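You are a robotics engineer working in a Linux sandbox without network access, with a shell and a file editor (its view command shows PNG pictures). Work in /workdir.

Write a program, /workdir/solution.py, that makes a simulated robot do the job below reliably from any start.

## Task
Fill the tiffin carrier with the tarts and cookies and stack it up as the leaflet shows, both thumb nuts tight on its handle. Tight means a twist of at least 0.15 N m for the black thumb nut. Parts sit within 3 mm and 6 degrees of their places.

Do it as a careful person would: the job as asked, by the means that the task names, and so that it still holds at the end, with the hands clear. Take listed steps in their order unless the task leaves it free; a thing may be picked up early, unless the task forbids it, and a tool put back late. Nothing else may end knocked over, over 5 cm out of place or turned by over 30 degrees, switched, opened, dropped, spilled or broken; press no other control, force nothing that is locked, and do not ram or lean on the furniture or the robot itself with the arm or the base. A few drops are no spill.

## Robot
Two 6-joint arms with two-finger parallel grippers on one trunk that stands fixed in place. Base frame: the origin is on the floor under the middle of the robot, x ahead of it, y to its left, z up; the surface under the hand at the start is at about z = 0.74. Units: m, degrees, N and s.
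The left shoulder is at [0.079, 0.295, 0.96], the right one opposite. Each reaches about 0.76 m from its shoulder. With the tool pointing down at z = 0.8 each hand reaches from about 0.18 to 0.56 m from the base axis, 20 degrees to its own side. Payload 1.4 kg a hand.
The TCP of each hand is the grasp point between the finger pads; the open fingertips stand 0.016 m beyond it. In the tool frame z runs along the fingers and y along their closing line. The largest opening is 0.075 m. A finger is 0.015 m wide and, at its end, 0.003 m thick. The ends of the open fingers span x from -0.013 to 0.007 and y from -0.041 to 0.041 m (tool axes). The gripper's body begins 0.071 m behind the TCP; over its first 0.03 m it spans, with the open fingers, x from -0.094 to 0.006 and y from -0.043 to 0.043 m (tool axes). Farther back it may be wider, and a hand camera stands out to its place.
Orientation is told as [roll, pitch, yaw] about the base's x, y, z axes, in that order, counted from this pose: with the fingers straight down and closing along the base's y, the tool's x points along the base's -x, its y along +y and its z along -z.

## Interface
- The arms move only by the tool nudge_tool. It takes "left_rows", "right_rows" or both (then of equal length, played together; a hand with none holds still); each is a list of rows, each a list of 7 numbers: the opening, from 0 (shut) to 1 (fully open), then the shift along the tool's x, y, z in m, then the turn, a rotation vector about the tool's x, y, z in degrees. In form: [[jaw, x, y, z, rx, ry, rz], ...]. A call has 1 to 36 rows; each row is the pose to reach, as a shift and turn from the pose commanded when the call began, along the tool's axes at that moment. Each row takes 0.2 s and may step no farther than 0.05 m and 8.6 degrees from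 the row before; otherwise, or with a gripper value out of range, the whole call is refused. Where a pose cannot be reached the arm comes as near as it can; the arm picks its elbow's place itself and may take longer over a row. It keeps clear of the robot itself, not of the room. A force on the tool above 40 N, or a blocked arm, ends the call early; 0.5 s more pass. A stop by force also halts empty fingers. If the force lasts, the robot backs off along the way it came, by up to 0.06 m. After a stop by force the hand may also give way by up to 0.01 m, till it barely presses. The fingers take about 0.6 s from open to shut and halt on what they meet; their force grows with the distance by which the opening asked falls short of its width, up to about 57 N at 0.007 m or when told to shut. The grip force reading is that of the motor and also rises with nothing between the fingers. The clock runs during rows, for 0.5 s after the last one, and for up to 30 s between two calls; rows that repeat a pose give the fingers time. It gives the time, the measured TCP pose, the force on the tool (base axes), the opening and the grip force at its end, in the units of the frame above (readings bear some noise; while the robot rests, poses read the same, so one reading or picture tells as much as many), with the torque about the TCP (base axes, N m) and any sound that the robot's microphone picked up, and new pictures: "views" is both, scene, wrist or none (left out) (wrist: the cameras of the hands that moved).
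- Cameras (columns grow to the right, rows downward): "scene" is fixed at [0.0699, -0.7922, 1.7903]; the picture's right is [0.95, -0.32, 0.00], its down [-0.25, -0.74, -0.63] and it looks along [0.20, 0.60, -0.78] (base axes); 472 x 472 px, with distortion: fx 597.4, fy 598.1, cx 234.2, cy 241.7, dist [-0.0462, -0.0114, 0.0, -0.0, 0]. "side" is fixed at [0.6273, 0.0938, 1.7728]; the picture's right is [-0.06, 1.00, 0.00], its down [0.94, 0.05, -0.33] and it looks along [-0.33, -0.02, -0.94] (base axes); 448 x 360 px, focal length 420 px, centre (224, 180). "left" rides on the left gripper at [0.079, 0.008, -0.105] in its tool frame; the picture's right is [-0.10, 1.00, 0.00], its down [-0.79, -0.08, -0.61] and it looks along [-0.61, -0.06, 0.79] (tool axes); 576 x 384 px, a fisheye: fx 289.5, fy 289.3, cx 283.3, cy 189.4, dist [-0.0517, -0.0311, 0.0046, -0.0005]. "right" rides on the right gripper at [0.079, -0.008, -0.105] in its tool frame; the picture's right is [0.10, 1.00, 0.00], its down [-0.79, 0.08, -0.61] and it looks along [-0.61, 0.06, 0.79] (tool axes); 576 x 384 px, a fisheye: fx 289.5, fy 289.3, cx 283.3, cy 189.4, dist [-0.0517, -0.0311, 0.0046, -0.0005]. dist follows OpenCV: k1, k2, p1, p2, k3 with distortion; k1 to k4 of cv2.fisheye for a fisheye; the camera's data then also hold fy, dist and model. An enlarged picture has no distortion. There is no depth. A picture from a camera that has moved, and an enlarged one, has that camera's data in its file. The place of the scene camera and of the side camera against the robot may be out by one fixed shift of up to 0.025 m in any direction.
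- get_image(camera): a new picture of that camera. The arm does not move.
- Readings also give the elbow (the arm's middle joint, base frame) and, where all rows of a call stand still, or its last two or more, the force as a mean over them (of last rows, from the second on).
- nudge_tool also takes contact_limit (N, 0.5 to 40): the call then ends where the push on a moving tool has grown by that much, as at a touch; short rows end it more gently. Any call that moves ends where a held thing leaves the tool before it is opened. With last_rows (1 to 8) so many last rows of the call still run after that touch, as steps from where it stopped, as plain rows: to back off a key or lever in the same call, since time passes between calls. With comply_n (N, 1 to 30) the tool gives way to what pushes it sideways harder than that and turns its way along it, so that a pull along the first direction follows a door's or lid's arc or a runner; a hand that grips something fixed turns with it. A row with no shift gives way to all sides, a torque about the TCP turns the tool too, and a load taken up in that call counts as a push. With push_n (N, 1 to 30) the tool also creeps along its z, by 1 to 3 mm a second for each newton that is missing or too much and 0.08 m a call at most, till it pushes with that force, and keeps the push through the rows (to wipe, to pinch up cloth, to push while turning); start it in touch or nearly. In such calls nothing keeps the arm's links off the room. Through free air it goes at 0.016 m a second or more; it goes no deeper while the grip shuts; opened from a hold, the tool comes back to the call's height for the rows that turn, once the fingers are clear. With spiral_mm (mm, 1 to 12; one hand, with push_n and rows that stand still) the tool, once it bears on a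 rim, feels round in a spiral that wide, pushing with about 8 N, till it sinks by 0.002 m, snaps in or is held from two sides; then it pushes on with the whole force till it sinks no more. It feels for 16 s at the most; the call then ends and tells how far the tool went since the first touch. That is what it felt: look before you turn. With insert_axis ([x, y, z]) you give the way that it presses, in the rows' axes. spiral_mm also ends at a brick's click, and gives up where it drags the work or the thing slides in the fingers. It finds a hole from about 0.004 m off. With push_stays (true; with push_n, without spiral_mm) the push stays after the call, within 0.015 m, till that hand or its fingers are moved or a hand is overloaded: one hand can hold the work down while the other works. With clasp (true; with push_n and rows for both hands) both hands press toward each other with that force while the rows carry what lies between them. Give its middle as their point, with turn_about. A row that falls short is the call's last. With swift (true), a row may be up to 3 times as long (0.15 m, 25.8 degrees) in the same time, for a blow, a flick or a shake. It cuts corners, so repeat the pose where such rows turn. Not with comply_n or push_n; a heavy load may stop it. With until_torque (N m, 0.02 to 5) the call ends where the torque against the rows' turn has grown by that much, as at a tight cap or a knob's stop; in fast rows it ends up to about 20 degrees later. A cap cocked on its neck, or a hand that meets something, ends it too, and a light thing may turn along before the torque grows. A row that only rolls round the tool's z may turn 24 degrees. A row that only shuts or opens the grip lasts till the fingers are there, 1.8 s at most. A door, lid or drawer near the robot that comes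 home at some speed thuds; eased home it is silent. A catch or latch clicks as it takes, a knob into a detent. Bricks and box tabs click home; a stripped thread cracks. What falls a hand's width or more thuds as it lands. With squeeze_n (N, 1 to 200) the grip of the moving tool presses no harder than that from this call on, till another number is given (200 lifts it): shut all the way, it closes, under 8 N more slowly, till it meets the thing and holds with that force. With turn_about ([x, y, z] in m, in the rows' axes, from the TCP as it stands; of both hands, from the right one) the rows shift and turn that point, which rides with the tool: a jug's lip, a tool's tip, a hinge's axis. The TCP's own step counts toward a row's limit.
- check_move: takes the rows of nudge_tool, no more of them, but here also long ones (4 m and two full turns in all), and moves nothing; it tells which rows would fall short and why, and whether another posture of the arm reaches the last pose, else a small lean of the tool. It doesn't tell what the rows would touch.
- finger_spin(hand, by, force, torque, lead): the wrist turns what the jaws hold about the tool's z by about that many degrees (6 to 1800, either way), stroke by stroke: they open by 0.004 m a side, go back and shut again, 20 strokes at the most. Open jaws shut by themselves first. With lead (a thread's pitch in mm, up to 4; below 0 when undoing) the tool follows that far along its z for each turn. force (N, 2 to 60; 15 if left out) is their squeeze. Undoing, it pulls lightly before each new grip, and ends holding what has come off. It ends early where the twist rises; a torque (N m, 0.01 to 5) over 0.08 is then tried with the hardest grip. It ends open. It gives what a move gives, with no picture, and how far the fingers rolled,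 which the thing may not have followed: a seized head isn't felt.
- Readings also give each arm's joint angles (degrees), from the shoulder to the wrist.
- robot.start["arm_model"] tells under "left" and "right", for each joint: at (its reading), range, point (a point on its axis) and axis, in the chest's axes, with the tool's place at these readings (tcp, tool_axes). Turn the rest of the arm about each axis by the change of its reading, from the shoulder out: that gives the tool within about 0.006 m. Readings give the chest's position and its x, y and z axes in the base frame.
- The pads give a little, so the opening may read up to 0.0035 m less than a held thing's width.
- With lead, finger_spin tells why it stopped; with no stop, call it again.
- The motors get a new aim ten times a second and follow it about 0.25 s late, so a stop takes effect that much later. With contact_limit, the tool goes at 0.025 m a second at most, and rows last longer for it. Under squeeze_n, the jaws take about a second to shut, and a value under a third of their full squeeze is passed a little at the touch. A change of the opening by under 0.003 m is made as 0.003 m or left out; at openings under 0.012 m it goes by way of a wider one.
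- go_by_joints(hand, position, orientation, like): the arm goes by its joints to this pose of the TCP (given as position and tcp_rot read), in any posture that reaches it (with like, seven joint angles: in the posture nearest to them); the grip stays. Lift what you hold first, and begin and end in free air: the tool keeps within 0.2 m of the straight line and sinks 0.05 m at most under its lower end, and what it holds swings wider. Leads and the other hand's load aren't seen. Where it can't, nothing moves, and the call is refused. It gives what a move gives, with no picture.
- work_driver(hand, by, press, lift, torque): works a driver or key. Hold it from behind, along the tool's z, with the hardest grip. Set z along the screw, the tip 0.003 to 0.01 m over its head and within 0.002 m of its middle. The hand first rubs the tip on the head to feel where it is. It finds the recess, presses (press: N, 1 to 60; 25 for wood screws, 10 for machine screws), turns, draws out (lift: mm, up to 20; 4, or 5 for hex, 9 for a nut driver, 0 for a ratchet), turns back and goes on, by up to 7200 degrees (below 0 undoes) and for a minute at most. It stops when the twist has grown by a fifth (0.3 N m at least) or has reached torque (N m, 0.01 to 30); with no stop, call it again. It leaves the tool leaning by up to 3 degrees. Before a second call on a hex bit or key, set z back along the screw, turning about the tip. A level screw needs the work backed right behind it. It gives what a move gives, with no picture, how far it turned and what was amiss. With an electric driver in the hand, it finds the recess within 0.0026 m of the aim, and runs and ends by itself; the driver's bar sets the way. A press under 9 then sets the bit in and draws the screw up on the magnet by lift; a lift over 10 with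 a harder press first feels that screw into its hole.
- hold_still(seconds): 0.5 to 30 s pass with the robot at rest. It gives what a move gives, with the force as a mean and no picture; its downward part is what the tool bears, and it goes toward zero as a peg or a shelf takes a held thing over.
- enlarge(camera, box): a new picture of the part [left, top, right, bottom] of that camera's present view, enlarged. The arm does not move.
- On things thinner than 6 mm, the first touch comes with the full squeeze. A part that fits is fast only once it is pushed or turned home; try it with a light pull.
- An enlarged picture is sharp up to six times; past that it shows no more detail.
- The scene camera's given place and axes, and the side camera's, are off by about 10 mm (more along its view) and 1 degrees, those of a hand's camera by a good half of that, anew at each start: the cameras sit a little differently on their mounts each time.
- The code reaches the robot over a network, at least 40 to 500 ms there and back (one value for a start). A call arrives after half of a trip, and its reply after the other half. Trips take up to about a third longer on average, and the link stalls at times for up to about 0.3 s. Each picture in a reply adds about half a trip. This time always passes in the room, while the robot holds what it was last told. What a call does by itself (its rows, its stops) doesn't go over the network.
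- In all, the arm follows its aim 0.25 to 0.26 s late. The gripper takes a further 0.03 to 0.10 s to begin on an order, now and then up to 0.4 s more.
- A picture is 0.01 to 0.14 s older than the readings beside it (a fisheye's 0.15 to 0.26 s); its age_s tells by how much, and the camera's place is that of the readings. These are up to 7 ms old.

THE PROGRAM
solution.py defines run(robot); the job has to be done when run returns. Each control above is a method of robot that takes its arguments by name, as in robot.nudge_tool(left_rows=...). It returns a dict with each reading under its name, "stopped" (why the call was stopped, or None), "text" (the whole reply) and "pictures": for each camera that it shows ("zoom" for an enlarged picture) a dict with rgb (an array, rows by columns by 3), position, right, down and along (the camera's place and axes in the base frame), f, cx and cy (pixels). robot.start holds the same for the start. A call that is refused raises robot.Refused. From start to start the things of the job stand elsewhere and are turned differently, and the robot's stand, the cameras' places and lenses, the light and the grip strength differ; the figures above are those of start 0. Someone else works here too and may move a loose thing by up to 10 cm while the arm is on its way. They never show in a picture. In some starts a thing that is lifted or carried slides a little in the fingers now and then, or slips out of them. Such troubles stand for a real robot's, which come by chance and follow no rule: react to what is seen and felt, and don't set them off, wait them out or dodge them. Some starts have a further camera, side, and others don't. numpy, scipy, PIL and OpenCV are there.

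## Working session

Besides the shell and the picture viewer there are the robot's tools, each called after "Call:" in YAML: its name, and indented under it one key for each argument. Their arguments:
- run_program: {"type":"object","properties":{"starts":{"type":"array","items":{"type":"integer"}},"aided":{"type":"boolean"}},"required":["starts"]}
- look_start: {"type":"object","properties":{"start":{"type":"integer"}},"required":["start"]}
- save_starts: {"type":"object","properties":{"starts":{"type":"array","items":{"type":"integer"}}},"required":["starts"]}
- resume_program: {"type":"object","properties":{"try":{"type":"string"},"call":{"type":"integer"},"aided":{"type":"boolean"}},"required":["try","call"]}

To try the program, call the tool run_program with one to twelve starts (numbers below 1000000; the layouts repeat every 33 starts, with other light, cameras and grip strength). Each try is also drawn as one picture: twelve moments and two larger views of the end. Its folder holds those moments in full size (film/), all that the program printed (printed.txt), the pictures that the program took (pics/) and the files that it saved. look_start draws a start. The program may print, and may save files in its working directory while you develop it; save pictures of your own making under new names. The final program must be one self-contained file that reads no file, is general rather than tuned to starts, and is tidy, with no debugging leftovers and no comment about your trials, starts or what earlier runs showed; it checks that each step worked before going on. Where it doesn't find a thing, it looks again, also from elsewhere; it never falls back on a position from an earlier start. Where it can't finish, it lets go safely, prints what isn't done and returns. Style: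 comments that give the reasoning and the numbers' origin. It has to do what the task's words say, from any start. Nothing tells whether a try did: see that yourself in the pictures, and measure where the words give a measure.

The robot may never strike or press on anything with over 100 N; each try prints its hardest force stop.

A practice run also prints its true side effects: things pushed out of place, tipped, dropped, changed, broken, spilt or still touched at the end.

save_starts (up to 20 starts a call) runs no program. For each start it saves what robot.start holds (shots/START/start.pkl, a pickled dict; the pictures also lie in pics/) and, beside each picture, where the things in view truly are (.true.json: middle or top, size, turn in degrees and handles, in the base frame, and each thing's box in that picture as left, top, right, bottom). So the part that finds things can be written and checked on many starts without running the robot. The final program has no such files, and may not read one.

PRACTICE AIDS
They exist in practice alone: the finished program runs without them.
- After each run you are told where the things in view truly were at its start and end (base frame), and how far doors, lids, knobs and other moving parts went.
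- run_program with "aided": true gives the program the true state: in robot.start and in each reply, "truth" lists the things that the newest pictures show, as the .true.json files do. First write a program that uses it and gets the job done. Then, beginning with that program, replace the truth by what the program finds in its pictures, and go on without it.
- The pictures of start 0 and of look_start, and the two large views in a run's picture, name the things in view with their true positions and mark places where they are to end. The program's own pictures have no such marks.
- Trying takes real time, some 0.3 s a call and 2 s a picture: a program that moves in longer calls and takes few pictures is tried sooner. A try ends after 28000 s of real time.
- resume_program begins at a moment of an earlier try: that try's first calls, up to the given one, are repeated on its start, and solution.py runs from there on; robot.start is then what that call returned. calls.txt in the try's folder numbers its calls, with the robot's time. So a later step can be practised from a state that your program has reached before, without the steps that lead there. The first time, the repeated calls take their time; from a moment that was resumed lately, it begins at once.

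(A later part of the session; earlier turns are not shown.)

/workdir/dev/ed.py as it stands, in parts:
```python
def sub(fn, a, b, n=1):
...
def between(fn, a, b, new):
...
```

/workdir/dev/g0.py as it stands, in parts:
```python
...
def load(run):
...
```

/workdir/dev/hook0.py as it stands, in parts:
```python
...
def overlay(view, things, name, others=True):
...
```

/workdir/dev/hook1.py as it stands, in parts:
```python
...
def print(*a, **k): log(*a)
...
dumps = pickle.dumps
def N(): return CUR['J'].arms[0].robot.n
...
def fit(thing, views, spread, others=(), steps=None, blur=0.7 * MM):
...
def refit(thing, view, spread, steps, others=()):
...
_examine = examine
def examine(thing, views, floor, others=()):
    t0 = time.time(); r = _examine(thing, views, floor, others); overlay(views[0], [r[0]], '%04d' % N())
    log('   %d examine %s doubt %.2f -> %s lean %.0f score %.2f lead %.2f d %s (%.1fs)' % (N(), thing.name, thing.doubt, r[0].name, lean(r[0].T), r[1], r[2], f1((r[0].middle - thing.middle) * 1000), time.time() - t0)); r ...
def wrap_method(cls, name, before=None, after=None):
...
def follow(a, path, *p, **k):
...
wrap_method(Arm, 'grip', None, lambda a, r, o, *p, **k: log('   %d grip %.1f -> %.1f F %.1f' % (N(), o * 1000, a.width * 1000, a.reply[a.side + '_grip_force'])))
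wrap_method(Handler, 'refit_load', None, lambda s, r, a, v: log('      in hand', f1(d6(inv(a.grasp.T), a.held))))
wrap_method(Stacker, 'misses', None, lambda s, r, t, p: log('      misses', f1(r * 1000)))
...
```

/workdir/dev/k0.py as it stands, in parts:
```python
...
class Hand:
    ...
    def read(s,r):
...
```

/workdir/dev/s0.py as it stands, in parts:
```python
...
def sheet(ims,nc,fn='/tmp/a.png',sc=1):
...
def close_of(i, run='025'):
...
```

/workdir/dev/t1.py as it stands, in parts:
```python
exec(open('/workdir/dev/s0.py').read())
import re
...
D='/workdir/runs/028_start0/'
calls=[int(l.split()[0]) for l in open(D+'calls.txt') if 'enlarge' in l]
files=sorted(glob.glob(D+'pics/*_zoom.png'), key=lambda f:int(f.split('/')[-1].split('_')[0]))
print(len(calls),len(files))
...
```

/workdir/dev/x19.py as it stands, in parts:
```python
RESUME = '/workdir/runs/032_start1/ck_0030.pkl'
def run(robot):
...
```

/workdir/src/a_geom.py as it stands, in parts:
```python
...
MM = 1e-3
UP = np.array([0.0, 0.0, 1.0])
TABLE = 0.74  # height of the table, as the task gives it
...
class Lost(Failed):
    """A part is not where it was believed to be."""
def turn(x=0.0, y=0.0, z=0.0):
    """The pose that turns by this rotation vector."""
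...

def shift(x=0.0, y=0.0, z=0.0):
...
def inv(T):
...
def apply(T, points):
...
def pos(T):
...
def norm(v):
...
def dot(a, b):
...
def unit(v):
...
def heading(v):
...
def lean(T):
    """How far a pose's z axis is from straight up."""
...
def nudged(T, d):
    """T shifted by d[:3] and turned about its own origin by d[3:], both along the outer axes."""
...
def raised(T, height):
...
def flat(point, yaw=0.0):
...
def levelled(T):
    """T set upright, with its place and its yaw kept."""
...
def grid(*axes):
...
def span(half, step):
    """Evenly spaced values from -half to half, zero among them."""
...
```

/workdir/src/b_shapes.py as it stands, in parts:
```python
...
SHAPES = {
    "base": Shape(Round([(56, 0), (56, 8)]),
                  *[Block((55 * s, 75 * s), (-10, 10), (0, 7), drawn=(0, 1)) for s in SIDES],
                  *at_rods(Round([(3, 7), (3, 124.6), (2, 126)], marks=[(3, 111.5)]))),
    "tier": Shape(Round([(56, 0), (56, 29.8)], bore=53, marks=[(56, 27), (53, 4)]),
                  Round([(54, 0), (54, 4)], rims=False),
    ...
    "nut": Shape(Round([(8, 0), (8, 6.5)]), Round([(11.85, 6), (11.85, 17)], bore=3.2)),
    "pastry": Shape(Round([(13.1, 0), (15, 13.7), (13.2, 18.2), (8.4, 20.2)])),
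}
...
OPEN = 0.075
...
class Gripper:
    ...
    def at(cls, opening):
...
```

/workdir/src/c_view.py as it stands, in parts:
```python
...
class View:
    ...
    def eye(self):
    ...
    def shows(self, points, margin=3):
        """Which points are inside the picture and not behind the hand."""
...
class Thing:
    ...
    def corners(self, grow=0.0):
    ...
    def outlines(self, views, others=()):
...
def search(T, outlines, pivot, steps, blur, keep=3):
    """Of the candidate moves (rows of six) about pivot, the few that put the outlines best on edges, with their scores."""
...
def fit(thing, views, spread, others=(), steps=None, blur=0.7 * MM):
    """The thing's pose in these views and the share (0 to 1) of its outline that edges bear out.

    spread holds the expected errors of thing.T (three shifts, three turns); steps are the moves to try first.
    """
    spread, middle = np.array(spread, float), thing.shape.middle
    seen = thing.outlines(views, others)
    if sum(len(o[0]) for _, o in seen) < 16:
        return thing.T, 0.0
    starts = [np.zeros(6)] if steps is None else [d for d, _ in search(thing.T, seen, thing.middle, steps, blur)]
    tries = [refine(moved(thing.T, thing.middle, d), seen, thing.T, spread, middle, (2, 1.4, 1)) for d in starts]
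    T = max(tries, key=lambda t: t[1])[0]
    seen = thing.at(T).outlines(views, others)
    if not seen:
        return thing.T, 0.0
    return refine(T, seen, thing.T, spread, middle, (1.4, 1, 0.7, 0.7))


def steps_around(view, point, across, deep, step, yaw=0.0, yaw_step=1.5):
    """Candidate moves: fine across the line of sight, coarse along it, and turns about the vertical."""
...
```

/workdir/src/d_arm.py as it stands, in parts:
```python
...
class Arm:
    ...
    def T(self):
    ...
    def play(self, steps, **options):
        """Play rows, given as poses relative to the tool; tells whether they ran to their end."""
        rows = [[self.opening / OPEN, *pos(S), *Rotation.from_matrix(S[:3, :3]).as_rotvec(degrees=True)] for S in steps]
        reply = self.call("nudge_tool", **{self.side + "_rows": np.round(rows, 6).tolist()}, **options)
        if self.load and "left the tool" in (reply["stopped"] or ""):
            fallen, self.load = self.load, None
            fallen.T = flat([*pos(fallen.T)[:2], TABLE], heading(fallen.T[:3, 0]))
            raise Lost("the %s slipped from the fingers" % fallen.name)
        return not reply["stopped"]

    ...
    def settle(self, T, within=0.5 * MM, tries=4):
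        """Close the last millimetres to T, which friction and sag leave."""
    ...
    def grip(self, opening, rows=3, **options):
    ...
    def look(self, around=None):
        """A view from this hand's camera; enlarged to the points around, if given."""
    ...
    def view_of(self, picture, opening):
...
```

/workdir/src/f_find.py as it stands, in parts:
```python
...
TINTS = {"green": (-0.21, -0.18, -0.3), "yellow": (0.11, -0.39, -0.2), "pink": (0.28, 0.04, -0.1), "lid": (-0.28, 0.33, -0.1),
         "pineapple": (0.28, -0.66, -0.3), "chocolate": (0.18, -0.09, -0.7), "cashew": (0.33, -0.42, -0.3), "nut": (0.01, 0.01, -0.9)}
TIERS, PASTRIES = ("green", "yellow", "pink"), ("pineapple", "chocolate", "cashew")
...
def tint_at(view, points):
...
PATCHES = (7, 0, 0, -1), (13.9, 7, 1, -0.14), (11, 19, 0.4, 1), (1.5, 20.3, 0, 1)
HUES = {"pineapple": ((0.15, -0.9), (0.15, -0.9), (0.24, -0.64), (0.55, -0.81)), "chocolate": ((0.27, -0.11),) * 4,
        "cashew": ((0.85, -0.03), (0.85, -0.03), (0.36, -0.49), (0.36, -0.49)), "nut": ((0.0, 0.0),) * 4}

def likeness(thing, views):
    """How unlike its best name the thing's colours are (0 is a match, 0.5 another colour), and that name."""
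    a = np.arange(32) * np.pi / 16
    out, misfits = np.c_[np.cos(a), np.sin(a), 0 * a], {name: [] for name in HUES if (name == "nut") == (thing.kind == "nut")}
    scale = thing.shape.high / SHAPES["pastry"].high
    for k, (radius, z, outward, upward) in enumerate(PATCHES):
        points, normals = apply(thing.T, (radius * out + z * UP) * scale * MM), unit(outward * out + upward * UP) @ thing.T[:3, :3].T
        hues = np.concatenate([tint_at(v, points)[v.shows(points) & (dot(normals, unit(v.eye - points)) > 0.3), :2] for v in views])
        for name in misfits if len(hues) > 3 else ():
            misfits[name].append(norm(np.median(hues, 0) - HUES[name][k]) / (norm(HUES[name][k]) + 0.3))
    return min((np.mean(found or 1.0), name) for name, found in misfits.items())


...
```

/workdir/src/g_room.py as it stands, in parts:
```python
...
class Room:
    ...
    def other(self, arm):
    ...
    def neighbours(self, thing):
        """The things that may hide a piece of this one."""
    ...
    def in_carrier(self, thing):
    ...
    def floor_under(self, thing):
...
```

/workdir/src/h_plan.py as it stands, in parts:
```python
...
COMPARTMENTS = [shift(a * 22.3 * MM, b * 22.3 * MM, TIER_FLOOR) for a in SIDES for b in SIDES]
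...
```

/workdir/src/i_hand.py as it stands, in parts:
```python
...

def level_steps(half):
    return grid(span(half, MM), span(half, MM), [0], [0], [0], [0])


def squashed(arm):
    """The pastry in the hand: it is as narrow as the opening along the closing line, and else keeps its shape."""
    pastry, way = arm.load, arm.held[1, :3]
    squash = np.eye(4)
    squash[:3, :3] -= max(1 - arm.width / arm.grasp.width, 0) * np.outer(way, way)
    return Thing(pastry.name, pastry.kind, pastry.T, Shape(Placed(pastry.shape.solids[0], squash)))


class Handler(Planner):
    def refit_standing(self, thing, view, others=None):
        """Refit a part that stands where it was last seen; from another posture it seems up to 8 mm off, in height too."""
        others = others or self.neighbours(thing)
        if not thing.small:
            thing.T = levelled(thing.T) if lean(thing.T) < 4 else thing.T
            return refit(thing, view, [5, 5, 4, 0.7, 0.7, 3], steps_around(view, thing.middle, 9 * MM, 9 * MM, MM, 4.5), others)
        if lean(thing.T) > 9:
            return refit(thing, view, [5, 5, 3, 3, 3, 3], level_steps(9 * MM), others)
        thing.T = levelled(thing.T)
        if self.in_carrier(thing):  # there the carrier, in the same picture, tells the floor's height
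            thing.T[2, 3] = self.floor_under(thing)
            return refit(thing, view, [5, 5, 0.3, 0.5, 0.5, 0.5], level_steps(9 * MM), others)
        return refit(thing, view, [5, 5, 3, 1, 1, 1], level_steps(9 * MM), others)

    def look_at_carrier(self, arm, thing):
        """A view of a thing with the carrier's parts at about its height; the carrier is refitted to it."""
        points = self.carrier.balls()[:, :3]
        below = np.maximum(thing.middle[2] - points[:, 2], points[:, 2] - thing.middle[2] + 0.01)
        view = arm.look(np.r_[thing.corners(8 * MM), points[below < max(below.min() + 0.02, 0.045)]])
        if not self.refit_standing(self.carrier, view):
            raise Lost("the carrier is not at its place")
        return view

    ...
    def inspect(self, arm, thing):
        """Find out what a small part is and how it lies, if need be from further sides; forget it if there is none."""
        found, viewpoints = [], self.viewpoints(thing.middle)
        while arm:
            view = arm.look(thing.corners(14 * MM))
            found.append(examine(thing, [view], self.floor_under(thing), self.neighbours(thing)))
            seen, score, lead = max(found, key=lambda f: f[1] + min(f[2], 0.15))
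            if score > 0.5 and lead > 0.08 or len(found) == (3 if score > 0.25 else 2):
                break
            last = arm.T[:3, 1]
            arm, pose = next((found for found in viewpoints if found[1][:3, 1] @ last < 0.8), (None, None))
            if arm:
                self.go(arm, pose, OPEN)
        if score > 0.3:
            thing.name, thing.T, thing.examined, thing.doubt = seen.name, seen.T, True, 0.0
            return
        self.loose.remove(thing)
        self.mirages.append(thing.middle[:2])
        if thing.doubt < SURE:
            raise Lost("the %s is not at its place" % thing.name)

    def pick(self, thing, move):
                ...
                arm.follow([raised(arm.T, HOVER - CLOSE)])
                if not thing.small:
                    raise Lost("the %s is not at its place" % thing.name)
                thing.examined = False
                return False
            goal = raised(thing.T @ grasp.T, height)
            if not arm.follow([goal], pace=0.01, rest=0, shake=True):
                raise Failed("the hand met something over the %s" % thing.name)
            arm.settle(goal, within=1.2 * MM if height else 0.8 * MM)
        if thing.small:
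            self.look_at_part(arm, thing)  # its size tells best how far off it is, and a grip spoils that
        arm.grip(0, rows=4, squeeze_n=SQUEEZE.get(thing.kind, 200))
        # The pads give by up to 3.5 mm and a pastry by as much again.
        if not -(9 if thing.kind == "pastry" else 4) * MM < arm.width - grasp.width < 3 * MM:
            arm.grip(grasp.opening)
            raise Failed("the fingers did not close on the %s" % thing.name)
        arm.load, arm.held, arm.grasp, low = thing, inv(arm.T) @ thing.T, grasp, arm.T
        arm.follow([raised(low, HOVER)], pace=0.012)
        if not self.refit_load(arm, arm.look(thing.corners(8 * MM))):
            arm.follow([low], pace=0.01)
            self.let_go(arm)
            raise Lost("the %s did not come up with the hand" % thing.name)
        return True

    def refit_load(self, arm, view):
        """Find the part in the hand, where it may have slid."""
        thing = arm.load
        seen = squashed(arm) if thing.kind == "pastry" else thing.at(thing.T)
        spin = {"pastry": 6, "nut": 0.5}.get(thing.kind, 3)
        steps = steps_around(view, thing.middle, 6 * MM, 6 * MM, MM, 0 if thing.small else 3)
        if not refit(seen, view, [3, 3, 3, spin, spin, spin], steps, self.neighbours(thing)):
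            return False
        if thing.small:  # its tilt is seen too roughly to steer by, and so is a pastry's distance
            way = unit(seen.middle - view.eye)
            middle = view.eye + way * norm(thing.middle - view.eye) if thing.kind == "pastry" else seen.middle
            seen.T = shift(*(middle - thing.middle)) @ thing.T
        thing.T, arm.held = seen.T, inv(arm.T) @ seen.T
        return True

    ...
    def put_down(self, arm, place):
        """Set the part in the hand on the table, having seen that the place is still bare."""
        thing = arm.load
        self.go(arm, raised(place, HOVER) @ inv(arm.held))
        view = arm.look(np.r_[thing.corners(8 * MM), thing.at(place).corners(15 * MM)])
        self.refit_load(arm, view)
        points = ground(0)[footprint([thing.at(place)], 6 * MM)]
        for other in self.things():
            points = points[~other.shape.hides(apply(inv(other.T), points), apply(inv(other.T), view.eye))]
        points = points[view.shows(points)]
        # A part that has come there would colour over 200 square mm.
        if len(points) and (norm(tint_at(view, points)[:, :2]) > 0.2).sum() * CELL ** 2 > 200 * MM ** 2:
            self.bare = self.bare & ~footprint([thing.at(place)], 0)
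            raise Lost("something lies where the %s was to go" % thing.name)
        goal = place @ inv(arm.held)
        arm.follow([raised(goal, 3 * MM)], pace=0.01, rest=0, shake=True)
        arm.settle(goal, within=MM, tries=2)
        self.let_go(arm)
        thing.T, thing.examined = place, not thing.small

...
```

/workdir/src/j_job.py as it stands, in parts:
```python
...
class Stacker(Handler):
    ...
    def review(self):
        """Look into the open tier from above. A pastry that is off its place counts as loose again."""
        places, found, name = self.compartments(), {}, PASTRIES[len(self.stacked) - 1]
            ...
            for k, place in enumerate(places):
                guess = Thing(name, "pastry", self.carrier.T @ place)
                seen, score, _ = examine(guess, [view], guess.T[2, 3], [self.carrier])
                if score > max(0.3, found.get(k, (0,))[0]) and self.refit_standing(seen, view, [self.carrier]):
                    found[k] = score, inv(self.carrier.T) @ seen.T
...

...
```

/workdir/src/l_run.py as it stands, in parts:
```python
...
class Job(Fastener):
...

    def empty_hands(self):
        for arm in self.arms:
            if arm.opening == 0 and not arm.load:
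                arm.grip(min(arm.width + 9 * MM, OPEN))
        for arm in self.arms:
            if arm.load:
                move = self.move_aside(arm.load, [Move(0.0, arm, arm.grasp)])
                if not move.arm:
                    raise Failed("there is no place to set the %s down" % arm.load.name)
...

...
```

```bash
cd /workdir; python - <<'EOF'
exec(open('/workdir/dev/ed.py').read())
sub('src/d_arm.py','''            fallen, self.load = self.load, None
            fallen.T = flat([*pos(fallen.T)[:2], TABLE], heading(fallen.T[:3, 0]))
            raise Lost("the %s slipped from the fingers" % fallen.name)''','''            raise Lost("the %s slipped in the fingers" % self.load.name)''')
sub('src/l_run.py','''        for arm in self.arms:
            if arm.opening == 0 and not arm.load:
                arm.grip(min(arm.width + 9 * MM, OPEN))
''','''        for arm in self.arms:
            if arm.load and not self.still_held(arm):
                fallen, arm.load = arm.load, None
                fallen.T = flat([*pos(fallen.T)[:2], TABLE], heading(fallen.T[:3, 0]))
            if arm.opening == 0 and not arm.load:
                arm.grip(min(arm.width + 9 * MM, OPEN))
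''')
sub('src/l_run.py','''    def empty_hands(self):''','''    def still_held(self, arm):
        """Whether the part is between the fingers yet, if not as it was taken."""
        arm.play([np.eye(4)] * 3)
        seen = self.refit_load(arm, arm.look(arm.load.corners(15 * MM)), reach=12 * MM)
        if arm.opening == 0:
            return arm.width > max(arm.grasp.width - 4 * MM, 1.2 * MM)
        return seen or arm.reply[arm.side + "_grip_force"] > 1.5

    def empty_hands(self):''')
sub('src/i_hand.py','''    def refit_load(self, arm, view):''','''    def refit_load(self, arm, view, reach=6 * MM):''')
sub('src/i_hand.py','steps_around(view, thing.middle, 6 * MM, 6 * MM, MM, 0 if','steps_around(view, thing.middle, reach, 6 * MM, MM, 0 if')
sub('src/i_hand.py','''        arm.load, arm.held, arm.grasp, low =''','''        if thing.kind == "pastry":
            # Left to squeeze, the fingers close 3 mm more whenever it shifts in them. So small a change they leave out.
            arm.opening = arm.width + 0.7 * MM
        arm.load, arm.held, arm.grasp, low =''')
sub('src/i_hand.py','within=1.2 * MM if height else 0.8 * MM','within=2.5 * MM if height else 1.4 * MM')
between('src/i_hand.py','        if lean(thing.T) > 9:','    def look_at_carrier','''        steps = steps_around(view, thing.middle, 12 * MM, 6 * MM, MM)
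        if lean(thing.T) > 9:
            return refit(thing, view, [4, 4, 4, 3, 3, 3], steps, others)
        thing.T = levelled(thing.T)
        if self.in_carrier(thing):  # there the carrier, in the same picture, tells the floor's height
            thing.T[2, 3] = self.floor_under(thing)
            return refit(thing, view, [5, 5, 0.3, 0.5, 0.5, 0.5], grid(span(9 * MM, MM), span(9 * MM, MM), [0], [0], [0], [0]), others)
        return refit(thing, view, [4, 4, 4, 1, 1, 1], steps, others)

''')
between('src/i_hand.py','def level_steps','def squashed','')
sub('src/i_hand.py','''        goal = place @ inv(arm.held)
        arm.follow([raised(goal, 3 * MM)], pace=0.01, rest=0, shake=True)
        arm.settle(goal, within=MM, tries=2)
''','''        # The hand's height is known to some 5 mm here. A small part had better fall by that than be pressed by it.
        arm.follow([raised(place, 3 * MM * thing.small) @ inv(arm.held)], pace=0.008, rest=2)
''')
sub('src/c_view.py','''    starts = [np.zeros(6)] if steps is None else [d for d, _ in search(thing.T, seen, thing.middle, steps, blur)]
''','''    starts = [np.zeros(6)] + ([] if steps is None else [d for d, _ in search(thing.T, seen, thing.middle, steps, blur)])
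''')
sub('src/b_shapes.py','[(13.1, 0), (15, 13.7), (13.2, 18.2), (8.4, 20.2)]','[(13, 0), (14.9, 13.6), (13.1, 18.1), (8.4, 20.1)]')
between('src/f_find.py','def likeness',None,'''def icing_misfit(thing, view, out):
    """A chocolate tart is one brown all over, but for a white ring of 9.3 mm radius on its top."""
    facing = thing.T[:3, 2] @ unit(view.eye - thing.middle)
    points = apply(thing.T, (np.arange(7, 12, 0.5)[:, None, None] * out + 19.6 * UP * (facing > 0)) * MM)
    light, shown = tint_at(view, points)[..., 2], view.shows(points).all(0)
    if abs(facing) < 0.25 or not shown.any():
        return 0.2
    return abs((light.max(0) - np.median(light) > 0.6)[shown].mean() - (facing > 0))


def likeness(thing, view):
    """How unlike its best name the thing's colours are (0 is a match, 0.5 another colour), and that name."""
    a = np.arange(32) * np.pi / 16
    out, misfits = np.c_[np.cos(a), np.sin(a), 0 * a], {name: [] for name in HUES if (name == "nut") == (thing.kind == "nut")}
    scale = thing.shape.high / SHAPES["pastry"].high
    for k, (radius, z, outward, upward) in enumerate(PATCHES):
        points, normals = apply(thing.T, (radius * out + z * UP) * scale * MM), unit(outward * out + upward * UP) @ thing.T[:3, :3].T
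        hues = tint_at(view, points)[view.shows(points) & (dot(normals, unit(view.eye - points)) > 0.3), :2]
        for name in misfits if len(hues) > 3 else ():
            misfits[name].append(norm(np.median(hues, 0) - HUES[name][k]) / (norm(HUES[name][k]) + 0.3))
    misfit, name = min((np.mean(found or 1.0), name) for name, found in misfits.items())
    return misfit + (0.4 * icing_misfit(thing, view, out) if name == "chocolate" else 0), name


def examine(thing, view, others=()):
    """How a small part near thing's place lies: upright, leaning, on its side or upside down.

    Gives the part as seen, a score (0.6 for a true part, under 0.3 for anything else) and its lead over any other way up.
    """
    tries, middle = [], thing.middle
    steps = steps_around(view, middle, 15 * MM, 5 * MM, 1.25 * MM)
    for tilt, ways in ((0, 1), (26, 8), (82, 16), (155, 6), (180, 1)):
        for yaw in np.arange(ways) * 360 / ways:
            guess = thing.at(flat(middle, yaw) @ turn(y=tilt) @ shift(*-thing.shape.middle))
            for d, score in search(guess.T, guess.outlines([view], others), middle, steps, 0.7 * MM, keep=1):
                guess = guess.at(nudged(guess.T, d))
                tries.append((score + (tilt in (0, 180)) - 0.3 * likeness(guess, view)[0], guess))
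    fits = []
    for _, guess in sorted(tries, key=lambda t: -t[0])[:9]:
        guess.T, support = fit(guess, [view], [4 * MM] * 3 + [8] * 3, others)
        misfit, guess.name = likeness(guess, view)
        fits.append((support - 0.6 * misfit, guess))
    score, best = max(fits, key=lambda f: f[0])
    return best, score, score - max([s for s, other in fits if other.T[:3, 2] @ best.T[:3, 2] < 0.8], default=0.0)
''')
sub('src/i_hand.py','examine(thing, [view], self.floor_under(thing), self.neighbours(thing))','examine(thing, view, self.neighbours(thing))')
sub('src/j_job.py','''                guess = Thing(name, "pastry", self.carrier.T @ place)
                seen, score, _ = examine(guess, [view], guess.T[2, 3], [self.carrier])
''','''                seen, score, _ = examine(Thing(name, "pastry", self.carrier.T @ place), view, [self.carrier])
''')
sub('dev/hook1.py','''def examine(thing, views, floor, others=()):
    t0 = time.time(); r = _examine(thing, views, floor, others); overlay(views[0], [r[0]], '%04d' % N())''','''def examine(thing, view, others=()):
    t0 = time.time(); r = _examine(thing, view, others); overlay(view, [r[0]], '%04d' % N())
    d = dict(view.__dict__, arm=types.SimpleNamespace(table_tint=view.arm.table_tint), edge_maps={}, log=None, drawn=[])
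    open('e_%04d_%d.pkl' % (N(), len(glob.glob('e_%04d*' % N()))), 'wb').write(dumps((thing, d, others, r)))''')
sub('dev/hook1.py','lambda s, r, a, v: log','lambda s, r, a, v, **k: log')
EOF
cat > dev/t2.py <<'EOF'
exec(open('/workdir/dev/s0.py').read())
import re, types, sys
from PIL import Image
D='/workdir/runs/032_start1/'
calls=[int(l.split()[0]) for l in open(D+'calls.txt') if 'enlarge' in l]
files=sorted(glob.glob(D+'pics/*_zoom.png'), key=lambda f:int(f.split('/')[-1].split('_')[0]))
_mod = types.ModuleType('sol'); sys.modules['sol'] = _mod
for k,c in list(globals().items()):
    if isinstance(c,type): setattr(_mod,k,c)
J,n,start=pickle.load(open(D+'ck_0320.pkl','rb'))
def pic(n):
    f=files[calls.index(n)]; p=json.load(open(f[:-3]+'json')); p['rgb']=np.array(Image.open(f).convert('RGB')); return p
ims=[]
for n,side,xyz in [(323,1,(554.5,-180.8,740)),(360,0,(342.5,-244.2,740)),(364,1,(342.5,-244.2,740)),(366,1,(342.5,-244.2,740)),(370,0,(342.5,-244.2,740)),(403,1,(342.5,-244.2,740)),(430,1,(546,35,742)),(464,0,(193.1,-112.5,740)),(544,1,(345.8,-33.6,748))]:
    v=J.arms[side].view_of(pic(n),.041); t=Thing('chocolate','pastry',flat(np.array(xyz)*MM)); t0=time.time()
    r=examine(t,v); print(n,r[0].name,'lean %.0f score %.2f lead %.2f'%(lean(r[0].T),r[1],r[2]),(r[0].middle-t.middle)*1000,'%.1fs'%(time.time()-t0)); ims.append(overlay(v,[r[0]],str(n)))
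for side in (0,1):
  v=J.arms[side].view_of(pic(571),.075); C=J.carrier.at(J.carrier.T); T,s=fit(C,[v],np.array([5*MM]*3+[.7,.7,3]),(),steps_around(v,C.middle,9*MM,9*MM,MM,4.5)); C.T=T; print(s)
  if s>.6:
    for P in COMPARTMENTS:
        t=Thing('chocolate','pastry',C.T@raised(P,.038)); r=examine(t,v,[C]); print(r[0].name,'lean %.0f score %.2f lead %.2f'%(lean(r[0].T),r[1],r[2]),(r[0].middle-t.middle)*1000)
for i in [0,2,5,7,11,22,17,19]:
    Dd,arms=close_of(i); print(i, Dd.keys(), len(Dd['shots']) if 'shots' in Dd else ''); break
sheet(ims,5,sc=.5)
EOF
cd /tmp; OMP_NUM_THREADS=1 python /workdir/dev/t2.py; ls /workdir/dev; grep -l close_of /workdir/dev/*.py
```

```text
323 chocolate lean 0 score 0.70 lead 0.13 [-1.02 -2.76  2.19] 0.5s
360 chocolate lean 1 score 0.46 lead 0.02 [-3.37 -4.01 11.31] 0.4s
364 chocolate lean 1 score 0.82 lead 0.26 [-3.7  -2.66  2.57] 0.4s
366 chocolate lean 1 score 0.82 lead 0.34 [-0.43 -2.8   2.68] 0.4s
370 chocolate lean 1 score 0.53 lead 0.08 [-2.6  -2.88 11.67] 0.5s
403 chocolate lean 1 score 0.80 lead 0.27 [-3.5  -2.78  2.37] 0.4s
430 chocolate lean 80 score 0.49 lead 0.14 [-0.15  9.52  3.24] 0.4s
464 chocolate lean 2 score 0.71 lead 0.26 [-1.87 -1.87  8.62] 0.5s
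544 chocolate lean 1 score 0.78 lead 0.29 [-3.75 -2.08  3.69] 0.4s
0.7068787116756351
chocolate lean 174 score 0.55 lead 0.02 [ 0.48  0.06 -2.57]
chocolate lean 172 score 0.73 lead 0.23 [-0.71 -1.67 -0.49]
chocolate lean 2 score 0.64 lead 0.15 [-1.74 -2.06 -0.58]
chocolate lean 159 score 0.39 lead 0.01 [-1.07  7.75 -6.16]
0.23476628149225004
0 dict_keys(['start', 'pics', 'cal', 'things', 'close', 'board']) 
b8.pkl
c0.py
e1.py
e2.py
ed.py
f.pkl
f0.py
g0.py
hook0.py
hook0_old.py
hook1.py
k0.py
plot.py
s0.py
sh.py
t1.py
t2.py
v.py
v0.py
x1.py
x10.py
x11.py
x12.py
x13.py
x14.py
x15.py
x16.py
x17.py
x18.py
x19.py
x2.py
x3.py
x4.py
x5.py
x6.py
x6a.py
x7.py
x8.py
x9.py
/workdir/dev/s0.py
/workdir/dev/t2.py
```

```bash
cd /workdir && wc -l src/*.py && cat build.sh && ls runs | tail -20
```

```text
   116 src/a_geom.py
   213 src/b_shapes.py
   243 src/c_view.py
   199 src/d_arm.py
    77 src/e_grasp.py
   421 src/f_find.py
   149 src/g_room.py
    92 src/h_plan.py
   190 src/i_hand.py
   143 src/j_job.py
   182 src/k_nuts.py
    96 src/l_run.py
  2121 total
#!/bin/bash
# build.sh [dev files...]: solution.py = src/*.py + the given development files
cd /workdir; cat src/*.py "$@" > solution.py; python -c "import ast;ast.parse(open('/workdir/solution.py').read())"
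024_start4
024_start5
024_start7
025_start0
025_start11
025_start17
025_start19
025_start2
025_start22
025_start5
025_start7
026_start0
027_start0
028_start0
029_start0
030_start0
031_start0
032_start1
033_start1
034_start1
```

```bash
cd /workdir && cat src/a_geom.py src/b_shapes.py
```

```text
import math
from functools import partial

import cv2
import numpy as np
from scipy.spatial import ConvexHull
from scipy.spatial.transform import Rotation

# ---------------------------------------------------------------------------------------------
# Poses. A pose is a 4 x 4 matrix; lengths are in metres and angles in degrees.
# ---------------------------------------------------------------------------------------------
MM = 1e-3
UP = np.array([0.0, 0.0, 1.0])
TABLE = 0.74  # height of the table, as the task gives it
TOOL_DOWN = np.diag([-1.0, 1.0, -1.0, 1.0])  # the tool at roll = pitch = yaw = 0


class Failed(Exception):
    """A step could not be done."""


class Lost(Failed):
    """A part is not where it was believed to be."""


def turn(x=0.0, y=0.0, z=0.0):
    """The pose that turns by this rotation vector."""
    T = np.eye(4)
    T[:3, :3] = cv2.Rodrigues(np.radians([x, y, z]))[0]
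    return T


def shift(x=0.0, y=0.0, z=0.0):
    T = np.eye(4)
    T[:3, 3] = x, y, z
    return T


def inv(T):
    return np.linalg.inv(T)


def apply(T, points):
    return np.asarray(points) @ T[:3, :3].T + T[:3, 3]


def pos(T):
    return T[:3, 3].copy()


def norm(v):
    return np.linalg.norm(v, axis=-1)


def dot(a, b):
    return (a * b).sum(-1)


def unit(v):
    return v / (np.linalg.norm(v, axis=-1, keepdims=True) + 1e-12)


def wrap(angle, period=360.0):
    return (angle + period / 2) % period - period / 2


def heading(v):
    return math.degrees(math.atan2(v[1], v[0]))


def lean(T):
    """How far a pose's z axis is from straight up."""
    return math.degrees(math.acos(np.clip(T[2, 2], -1, 1)))


def nudged(T, d):
    """T shifted by d[:3] and turned about its own origin by d[3:], both along the outer axes."""
    out = turn(*d[3:]) @ T
    out[:3, 3] = T[:3, 3] + d[:3]
    return out


def gap(T0, T1):
    """The six numbers d for which nudged(T0, d) is T1."""
    rotation = Rotation.from_matrix(T1[:3, :3] @ T0[:3, :3].T)
    return np.r_[pos(T1) - pos(T0), rotation.as_rotvec(degrees=True)]


def raised(T, height):
    return shift(z=height) @ T


def flat(point, yaw=0.0):
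    return shift(*point) @ turn(z=yaw)


def levelled(T):
    """T set upright, with its place and its yaw kept."""
    return flat(pos(T), heading(T[:3, 0]))


def tool(point, yaw, tilt=0.0, roll=0.0):
    """A tool pose; tilt swings the fingers from straight down toward the direction yaw."""
    return flat(point, yaw) @ turn(y=-tilt) @ turn(x=roll) @ TOOL_DOWN


def grid(*axes):
    return np.stack(np.meshgrid(*axes, indexing="ij"), -1).reshape(-1, len(axes))


def span(half, step):
    """Evenly spaced values from -half to half, zero among them."""
    n = int(round(half / step))
    return np.arange(-n, n + 1) * step


# ---------------------------------------------------------------------------------------------
# Shapes. All sizes were measured in enlarged pictures of the parts and are written in mm.
# A part's origin is the middle of its underside; its x axis runs through its two eyes.
# ---------------------------------------------------------------------------------------------
class Round:
    """A turned solid with the outline [(radius, z), ...]; bore makes it a tube."""

    def __init__(self, outline, bore=0.0, marks=(), rims=True):
        self.r, self.z = np.array(outline, float).T * MM
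        self.bore = bore * MM
        self.circles = list(marks) + (list(outline) if rims else [])
        if bore:
            self.circles.append((bore, outline[-1][1]))

    def edges(self, eye):
        found = []
        for r, z in self.circles:
            a = np.linspace(0, 2 * np.pi, max(16, int(r * 4)), endpoint=False)
            c, s = np.cos(a), np.sin(a)
            found.append((np.c_[r * c, r * s, z + 0 * a] * MM, np.c_[-s, c, 0 * a]))
        for r0, r1, z0, z1 in zip(self.r, self.r[1:], self.z, self.z[1:]):
            # A cone's outline is the pair of lines whose tangent planes hold the eye.
            cosine = (r0 + (r1 - r0) * (eye[2] - z0) / (z1 - z0)) / math.hypot(*eye[:2])
            if abs(cosine) < 1 and z1 - z0 > 2 * MM:
                for a in math.atan2(eye[1], eye[0]) + np.array([-1, 1]) * math.acos(cosine):
                    c, s = math.cos(a), math.sin(a)
                    found.append(line([r0 * c, r0 * s, z0], [r1 * c, r1 * s, z1]))
        return found

    def holds(self, points, skin):
        r, z = np.hypot(points[..., 0], points[..., 1]), points[..., 2]
        inside = (z > self.z[0] + skin) & (z < self.z[-1] - skin) & (r < np.interp(z, self.z, self.r) - skin)
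        return inside & (r > self.bore + skin) if self.bore else inside

    def balls(self):
        """Rows of x, y, z, radius: small balls that fill the solid's surface."""
        ball = min(1.5 * MM if self.bore else 3 * MM, self.r.min(), (self.z[-1] - self.z[0]) / 2)
        rows = []
        for z in np.linspace(self.z[0] + ball, self.z[-1] - ball, 2 + int((self.z[-1] - self.z[0]) / (5 * MM))):
            r = np.interp(z, self.z, self.r) - ball
            lid = not self.bore and z > self.z[-1] - ball * 1.01
            for radius in np.arange(r, -1e-9, -7 * MM) if lid else [r]:
                a = np.linspace(0, 2 * np.pi, 1 + int(radius * 1.4 / MM), endpoint=False)
                rows.append(np.c_[radius * np.cos(a), radius * np.sin(a), z + 0 * a])
        centres = np.concatenate(rows)
        return np.c_[centres, np.full(len(centres), ball)]


class Block:
    def __init__(self, x, y, z, drawn=(0, 1, 2)):
        self.low, self.high = np.sort(np.array([x, y, z], float) * MM).T
        self.drawn = drawn  # the axes along which its edges show

    def edges(self, eye):
        found = []
        for axis in self.drawn:
            for corner in grid(*[[self.low[k]] if k == axis else [self.low[k], self.high[k]] for k in range(3)]):
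                found.append(line(corner, np.where(np.arange(3) == axis, self.high, corner)))
        return found

    def holds(self, points, skin):
        return ((points > self.low + skin) & (points < self.high - skin)).all(-1)

    def balls(self):
        ball = min(3 * MM, (self.high - self.low).min() / 2)
        centres = grid(*[np.linspace(a + ball, b - ball, 1 + math.ceil((b - a - 2 * ball) / (5 * MM) - 1e-6))
                         for a, b in zip(self.low, self.high)])
        return np.c_[centres, np.full(len(centres), ball)]


class Placed:
    """A solid set at the pose T."""

    def __init__(self, solid, T):
        self.solid, self.T, self.back = solid, T, inv(T)

    def edges(self, eye):
        return [(apply(self.T, X), along @ self.T[:3, :3].T) for X, along in self.solid.edges(apply(self.back, eye))]

    def holds(self, points, skin):
        return self.solid.holds(apply(self.back, points), skin)

    def balls(self):
        return moved_balls(self.T, self.solid.balls())


def moved_balls(T, balls):
    return np.c_[apply(T, balls[:, :3]), balls[:, 3]]


def line(a, b):
    """Points about 1.5 mm apart between a and b, and the direction at each."""
    a, b = np.array(a, float), np.array(b, float)
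    n = max(1, round(norm(b - a) / (1.5 * MM)))
    return a + ((np.arange(n) + 0.5) / n)[:, None] * (b - a), np.tile(unit(b - a), (n, 1))


class Shape:
    def __init__(self, *solids):
        self.solids = solids
        balls = [s.balls() for s in solids]
        self.bounds = [((b[:, 2] - b[:, 3]).min(), (b[:, 2] + b[:, 3]).max()) for b in balls]
        self.balls = np.concatenate(balls)
        self.low = (self.balls[:, :3] - self.balls[:, 3:]).min(0)
        self.high = (self.balls[:, :3] + self.balls[:, 3:]).max(0)
        self.middle = (self.low + self.high) / 2
        self.radius = (norm(self.balls[:, :3] - self.middle) + self.balls[:, 3]).max()

    def edges(self, eye):
        found = [e for s in self.solids for e in s.edges(eye)]
        return np.concatenate([e[0] for e in found]), np.concatenate([e[1] for e in found])

    def hides(self, points, eye):
        """Which of the points the shape hides from the eye (all in the shape's frame)."""
        way = unit(eye - points)
        with np.errstate(divide="ignore", invalid="ignore"):
            t = (np.stack([self.low, self.high])[:, None] - points) / way
        first, last = np.maximum(t.min(0).max(1), 0.0), t.max(0).min(1)
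        hidden = np.zeros(len(points), bool)
        near = np.flatnonzero(last > first)
        if len(near):
            # Short steps where the ray sets out, so that an edge is hidden by its own solid.
            steps = np.r_[0.7, 1.4, np.arange(2.5, (last - first)[near].max() / MM + 1, 1.6)] * MM
            P = points[near, None] + (first[near, None] + steps)[..., None] * way[near, None]
            for solid, (low, high) in zip(self.solids, self.bounds):
                ray, step = np.nonzero((P[..., 2] > low) & (P[..., 2] < high) & ~hidden[near, None])
                hidden[near[ray[solid.holds(P[ray, step], 0.12 * MM)]]] = True
        return hidden


ROD_X, ROD_TOP = 66 * MM, 126 * MM
BASE_HEIGHT, TIER_HEIGHT, TIER_FLOOR = 8 * MM, 30 * MM, 4 * MM
BOARD_HEIGHT = 8 * MM
SIDES = (-1, 1)


def at_rods(solid):
    return [Placed(solid, shift(ROD_X * s)) for s in SIDES]


def eyes(z0, z1):
    return at_rods(Round([(9, z0), (9, z1)], bore=3.6))


SHAPES = {
    "base": Shape(Round([(56, 0), (56, 8)]),
                  *[Block((55 * s, 75 * s), (-10, 10), (0, 7), drawn=(0, 1)) for s in SIDES],
                  *at_rods(Round([(3, 7), (3, 124.6), (2, 126)], marks=[(3, 111.5)]))),
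    "tier": Shape(Round([(56, 0), (56, 29.8)], bore=53, marks=[(56, 27), (53, 4)]),
                  Round([(54, 0), (54, 4)], rims=False),
                  Block((-53, 53), (-1.5, 1.5), (3, 13), drawn=(0,)),
                  Block((-1.5, 1.5), (-53, 53), (3, 13), drawn=(1,)), *eyes(21, 28.5)),
    "lid": Shape(Round([(56, 0), (56, 4)]), Round([(4, 3), (4, 15)], rims=False),
                 Round([(9.8, 14.4), (9.8, 24.5), (7, 28)]), *eyes(0, 7.5)),
    "handle": Shape(*[Block((26.5 * s, 58 * s), (-6.8, 6.8), (0, 3), drawn=(0,)) for s in SIDES],
                    *[Block((26.5 * s, 28.8 * s), (-6.8, 6.8), (0, 55.5), drawn=(1, 2)) for s in SIDES],
                    Placed(Round([(7.5, -26), (9, -10), (9, 10), (7.5, 26)], rims=False), shift(z=49.5 * MM) @ turn(y=90)),
                    *eyes(0, 5.5)),
    "nut": Shape(Round([(8, 0), (8, 6.5)]), Round([(11.85, 6), (11.85, 17)], bore=3.2)),
    "pastry": Shape(Round([(13, 0), (14.9, 13.6), (13.1, 18.1), (8.4, 20.1)])),
}

# The outline of one finger as its camera sees it: x, distance from the pad's face, z (tool axes).
FINGER_CORNERS = np.array([[5.7, 0, 13.5], [-4.7, 0, 13.2], [-17.8, 0.1, -1.3], [-48, 2.2, -34.5],
                           [5.8, 2.7, 14.3], [5.8, 7.7, -12.9], [5.8, 18.9, -39.7]]) * MM
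FINGER_EDGES = ((0, 1), (1, 2), (2, 3), (4, 5), (5, 6), (0, 4))
# The finger in slices: z, its front and its thickness there. Its back is at x = 6 throughout.
FINGER_SLICES = ((16.3, -6, 2.8), (-10.4, -30, 7.7), (-35, -53, 18.2), (-50, -94, 22), (-72, -95, 28))
TIP = np.array([0.0, 0.0, 16 * MM])  # the middle between the fingertips
CAMERA = np.array([0.079, 0.0, -0.105])
OPEN = 0.075
FAR = 0.02  # more room than this is as good as any


class Gripper:
    """The hand at one opening, as convex pieces in the tool frame."""
    known = {}

    @classmethod
    def at(cls, opening):
        key = round(opening / MM)
        if key not in cls.known:
            cls.known[key] = cls(key)
        return cls.known[key]

    def __init__(self, opening_mm):
        half = opening_mm / 2
        pieces = [[(x, s * (half + y), z) for z, front, thick in pair for x in (front, 6) for y in (0, thick)]
                  for s in SIDES for pair in zip(FINGER_SLICES, FINGER_SLICES[1:])]
        pieces.append(grid((-95, 6), (-47, 47), (-105, -68)))  # the racks that drive the fingers
        ring = np.radians(np.arange(0, 360, 45))
        pieces.append([(-44 + 33 * math.cos(a), 33 * math.sin(a), z) for a in ring for z in (-100, -230)])  # motors
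        self.seen = [np.array(p, float) * MM for p in pieces[:-1]]
        pieces.append(grid((-20, 80), (-14, 14), (-127, -112)))  # the camera's stick
        pieces.append([(87 + x, y, -119 + z) for x, z in ((19, 0), (0, 19), (-19, 0), (0, -19)) for y in (-22, 22)])
        self.corners = np.concatenate([np.array(p, float) * MM for p in pieces])
        faces = [np.unique(ConvexHull(np.array(p, float) * MM).equations.round(6), axis=0) for p in pieces]
        self.faces = np.concatenate(faces).astype(np.float32)
        self.middle, self.half = (self.corners.max(0) + self.corners.min(0)) / 2, np.ptp(self.corners, axis=0) / 2
        self.first_face = np.cumsum([0] + [len(f) for f in faces[:-1]])

    def clearance(self, T, balls):
        """The least distance, up to FAR, of the hand at pose T from the balls; it errs on the small side."""
        P = (balls[:, :3] - T[:3, 3]) @ T[:3, :3]
        near = (abs(P - self.middle) < self.half + FAR + balls[:, 3:]).all(1)
        outside = P[near].astype(np.float32) @ self.faces[:, :3].T + self.faces[:, 3]
        return (np.maximum.reduceat(outside, self.first_face, axis=1).min(1) - balls[near, 3]).min(initial=FAR)

    def lowest(self, T):
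        """How low the hand may come at T, allowing for its tilt being off by 1.7 degrees."""
        return (T[..., 2, :3] @ self.corners.T - 0.03 * norm(self.corners - TIP)).min(-1) + T[..., 2, 3]
```

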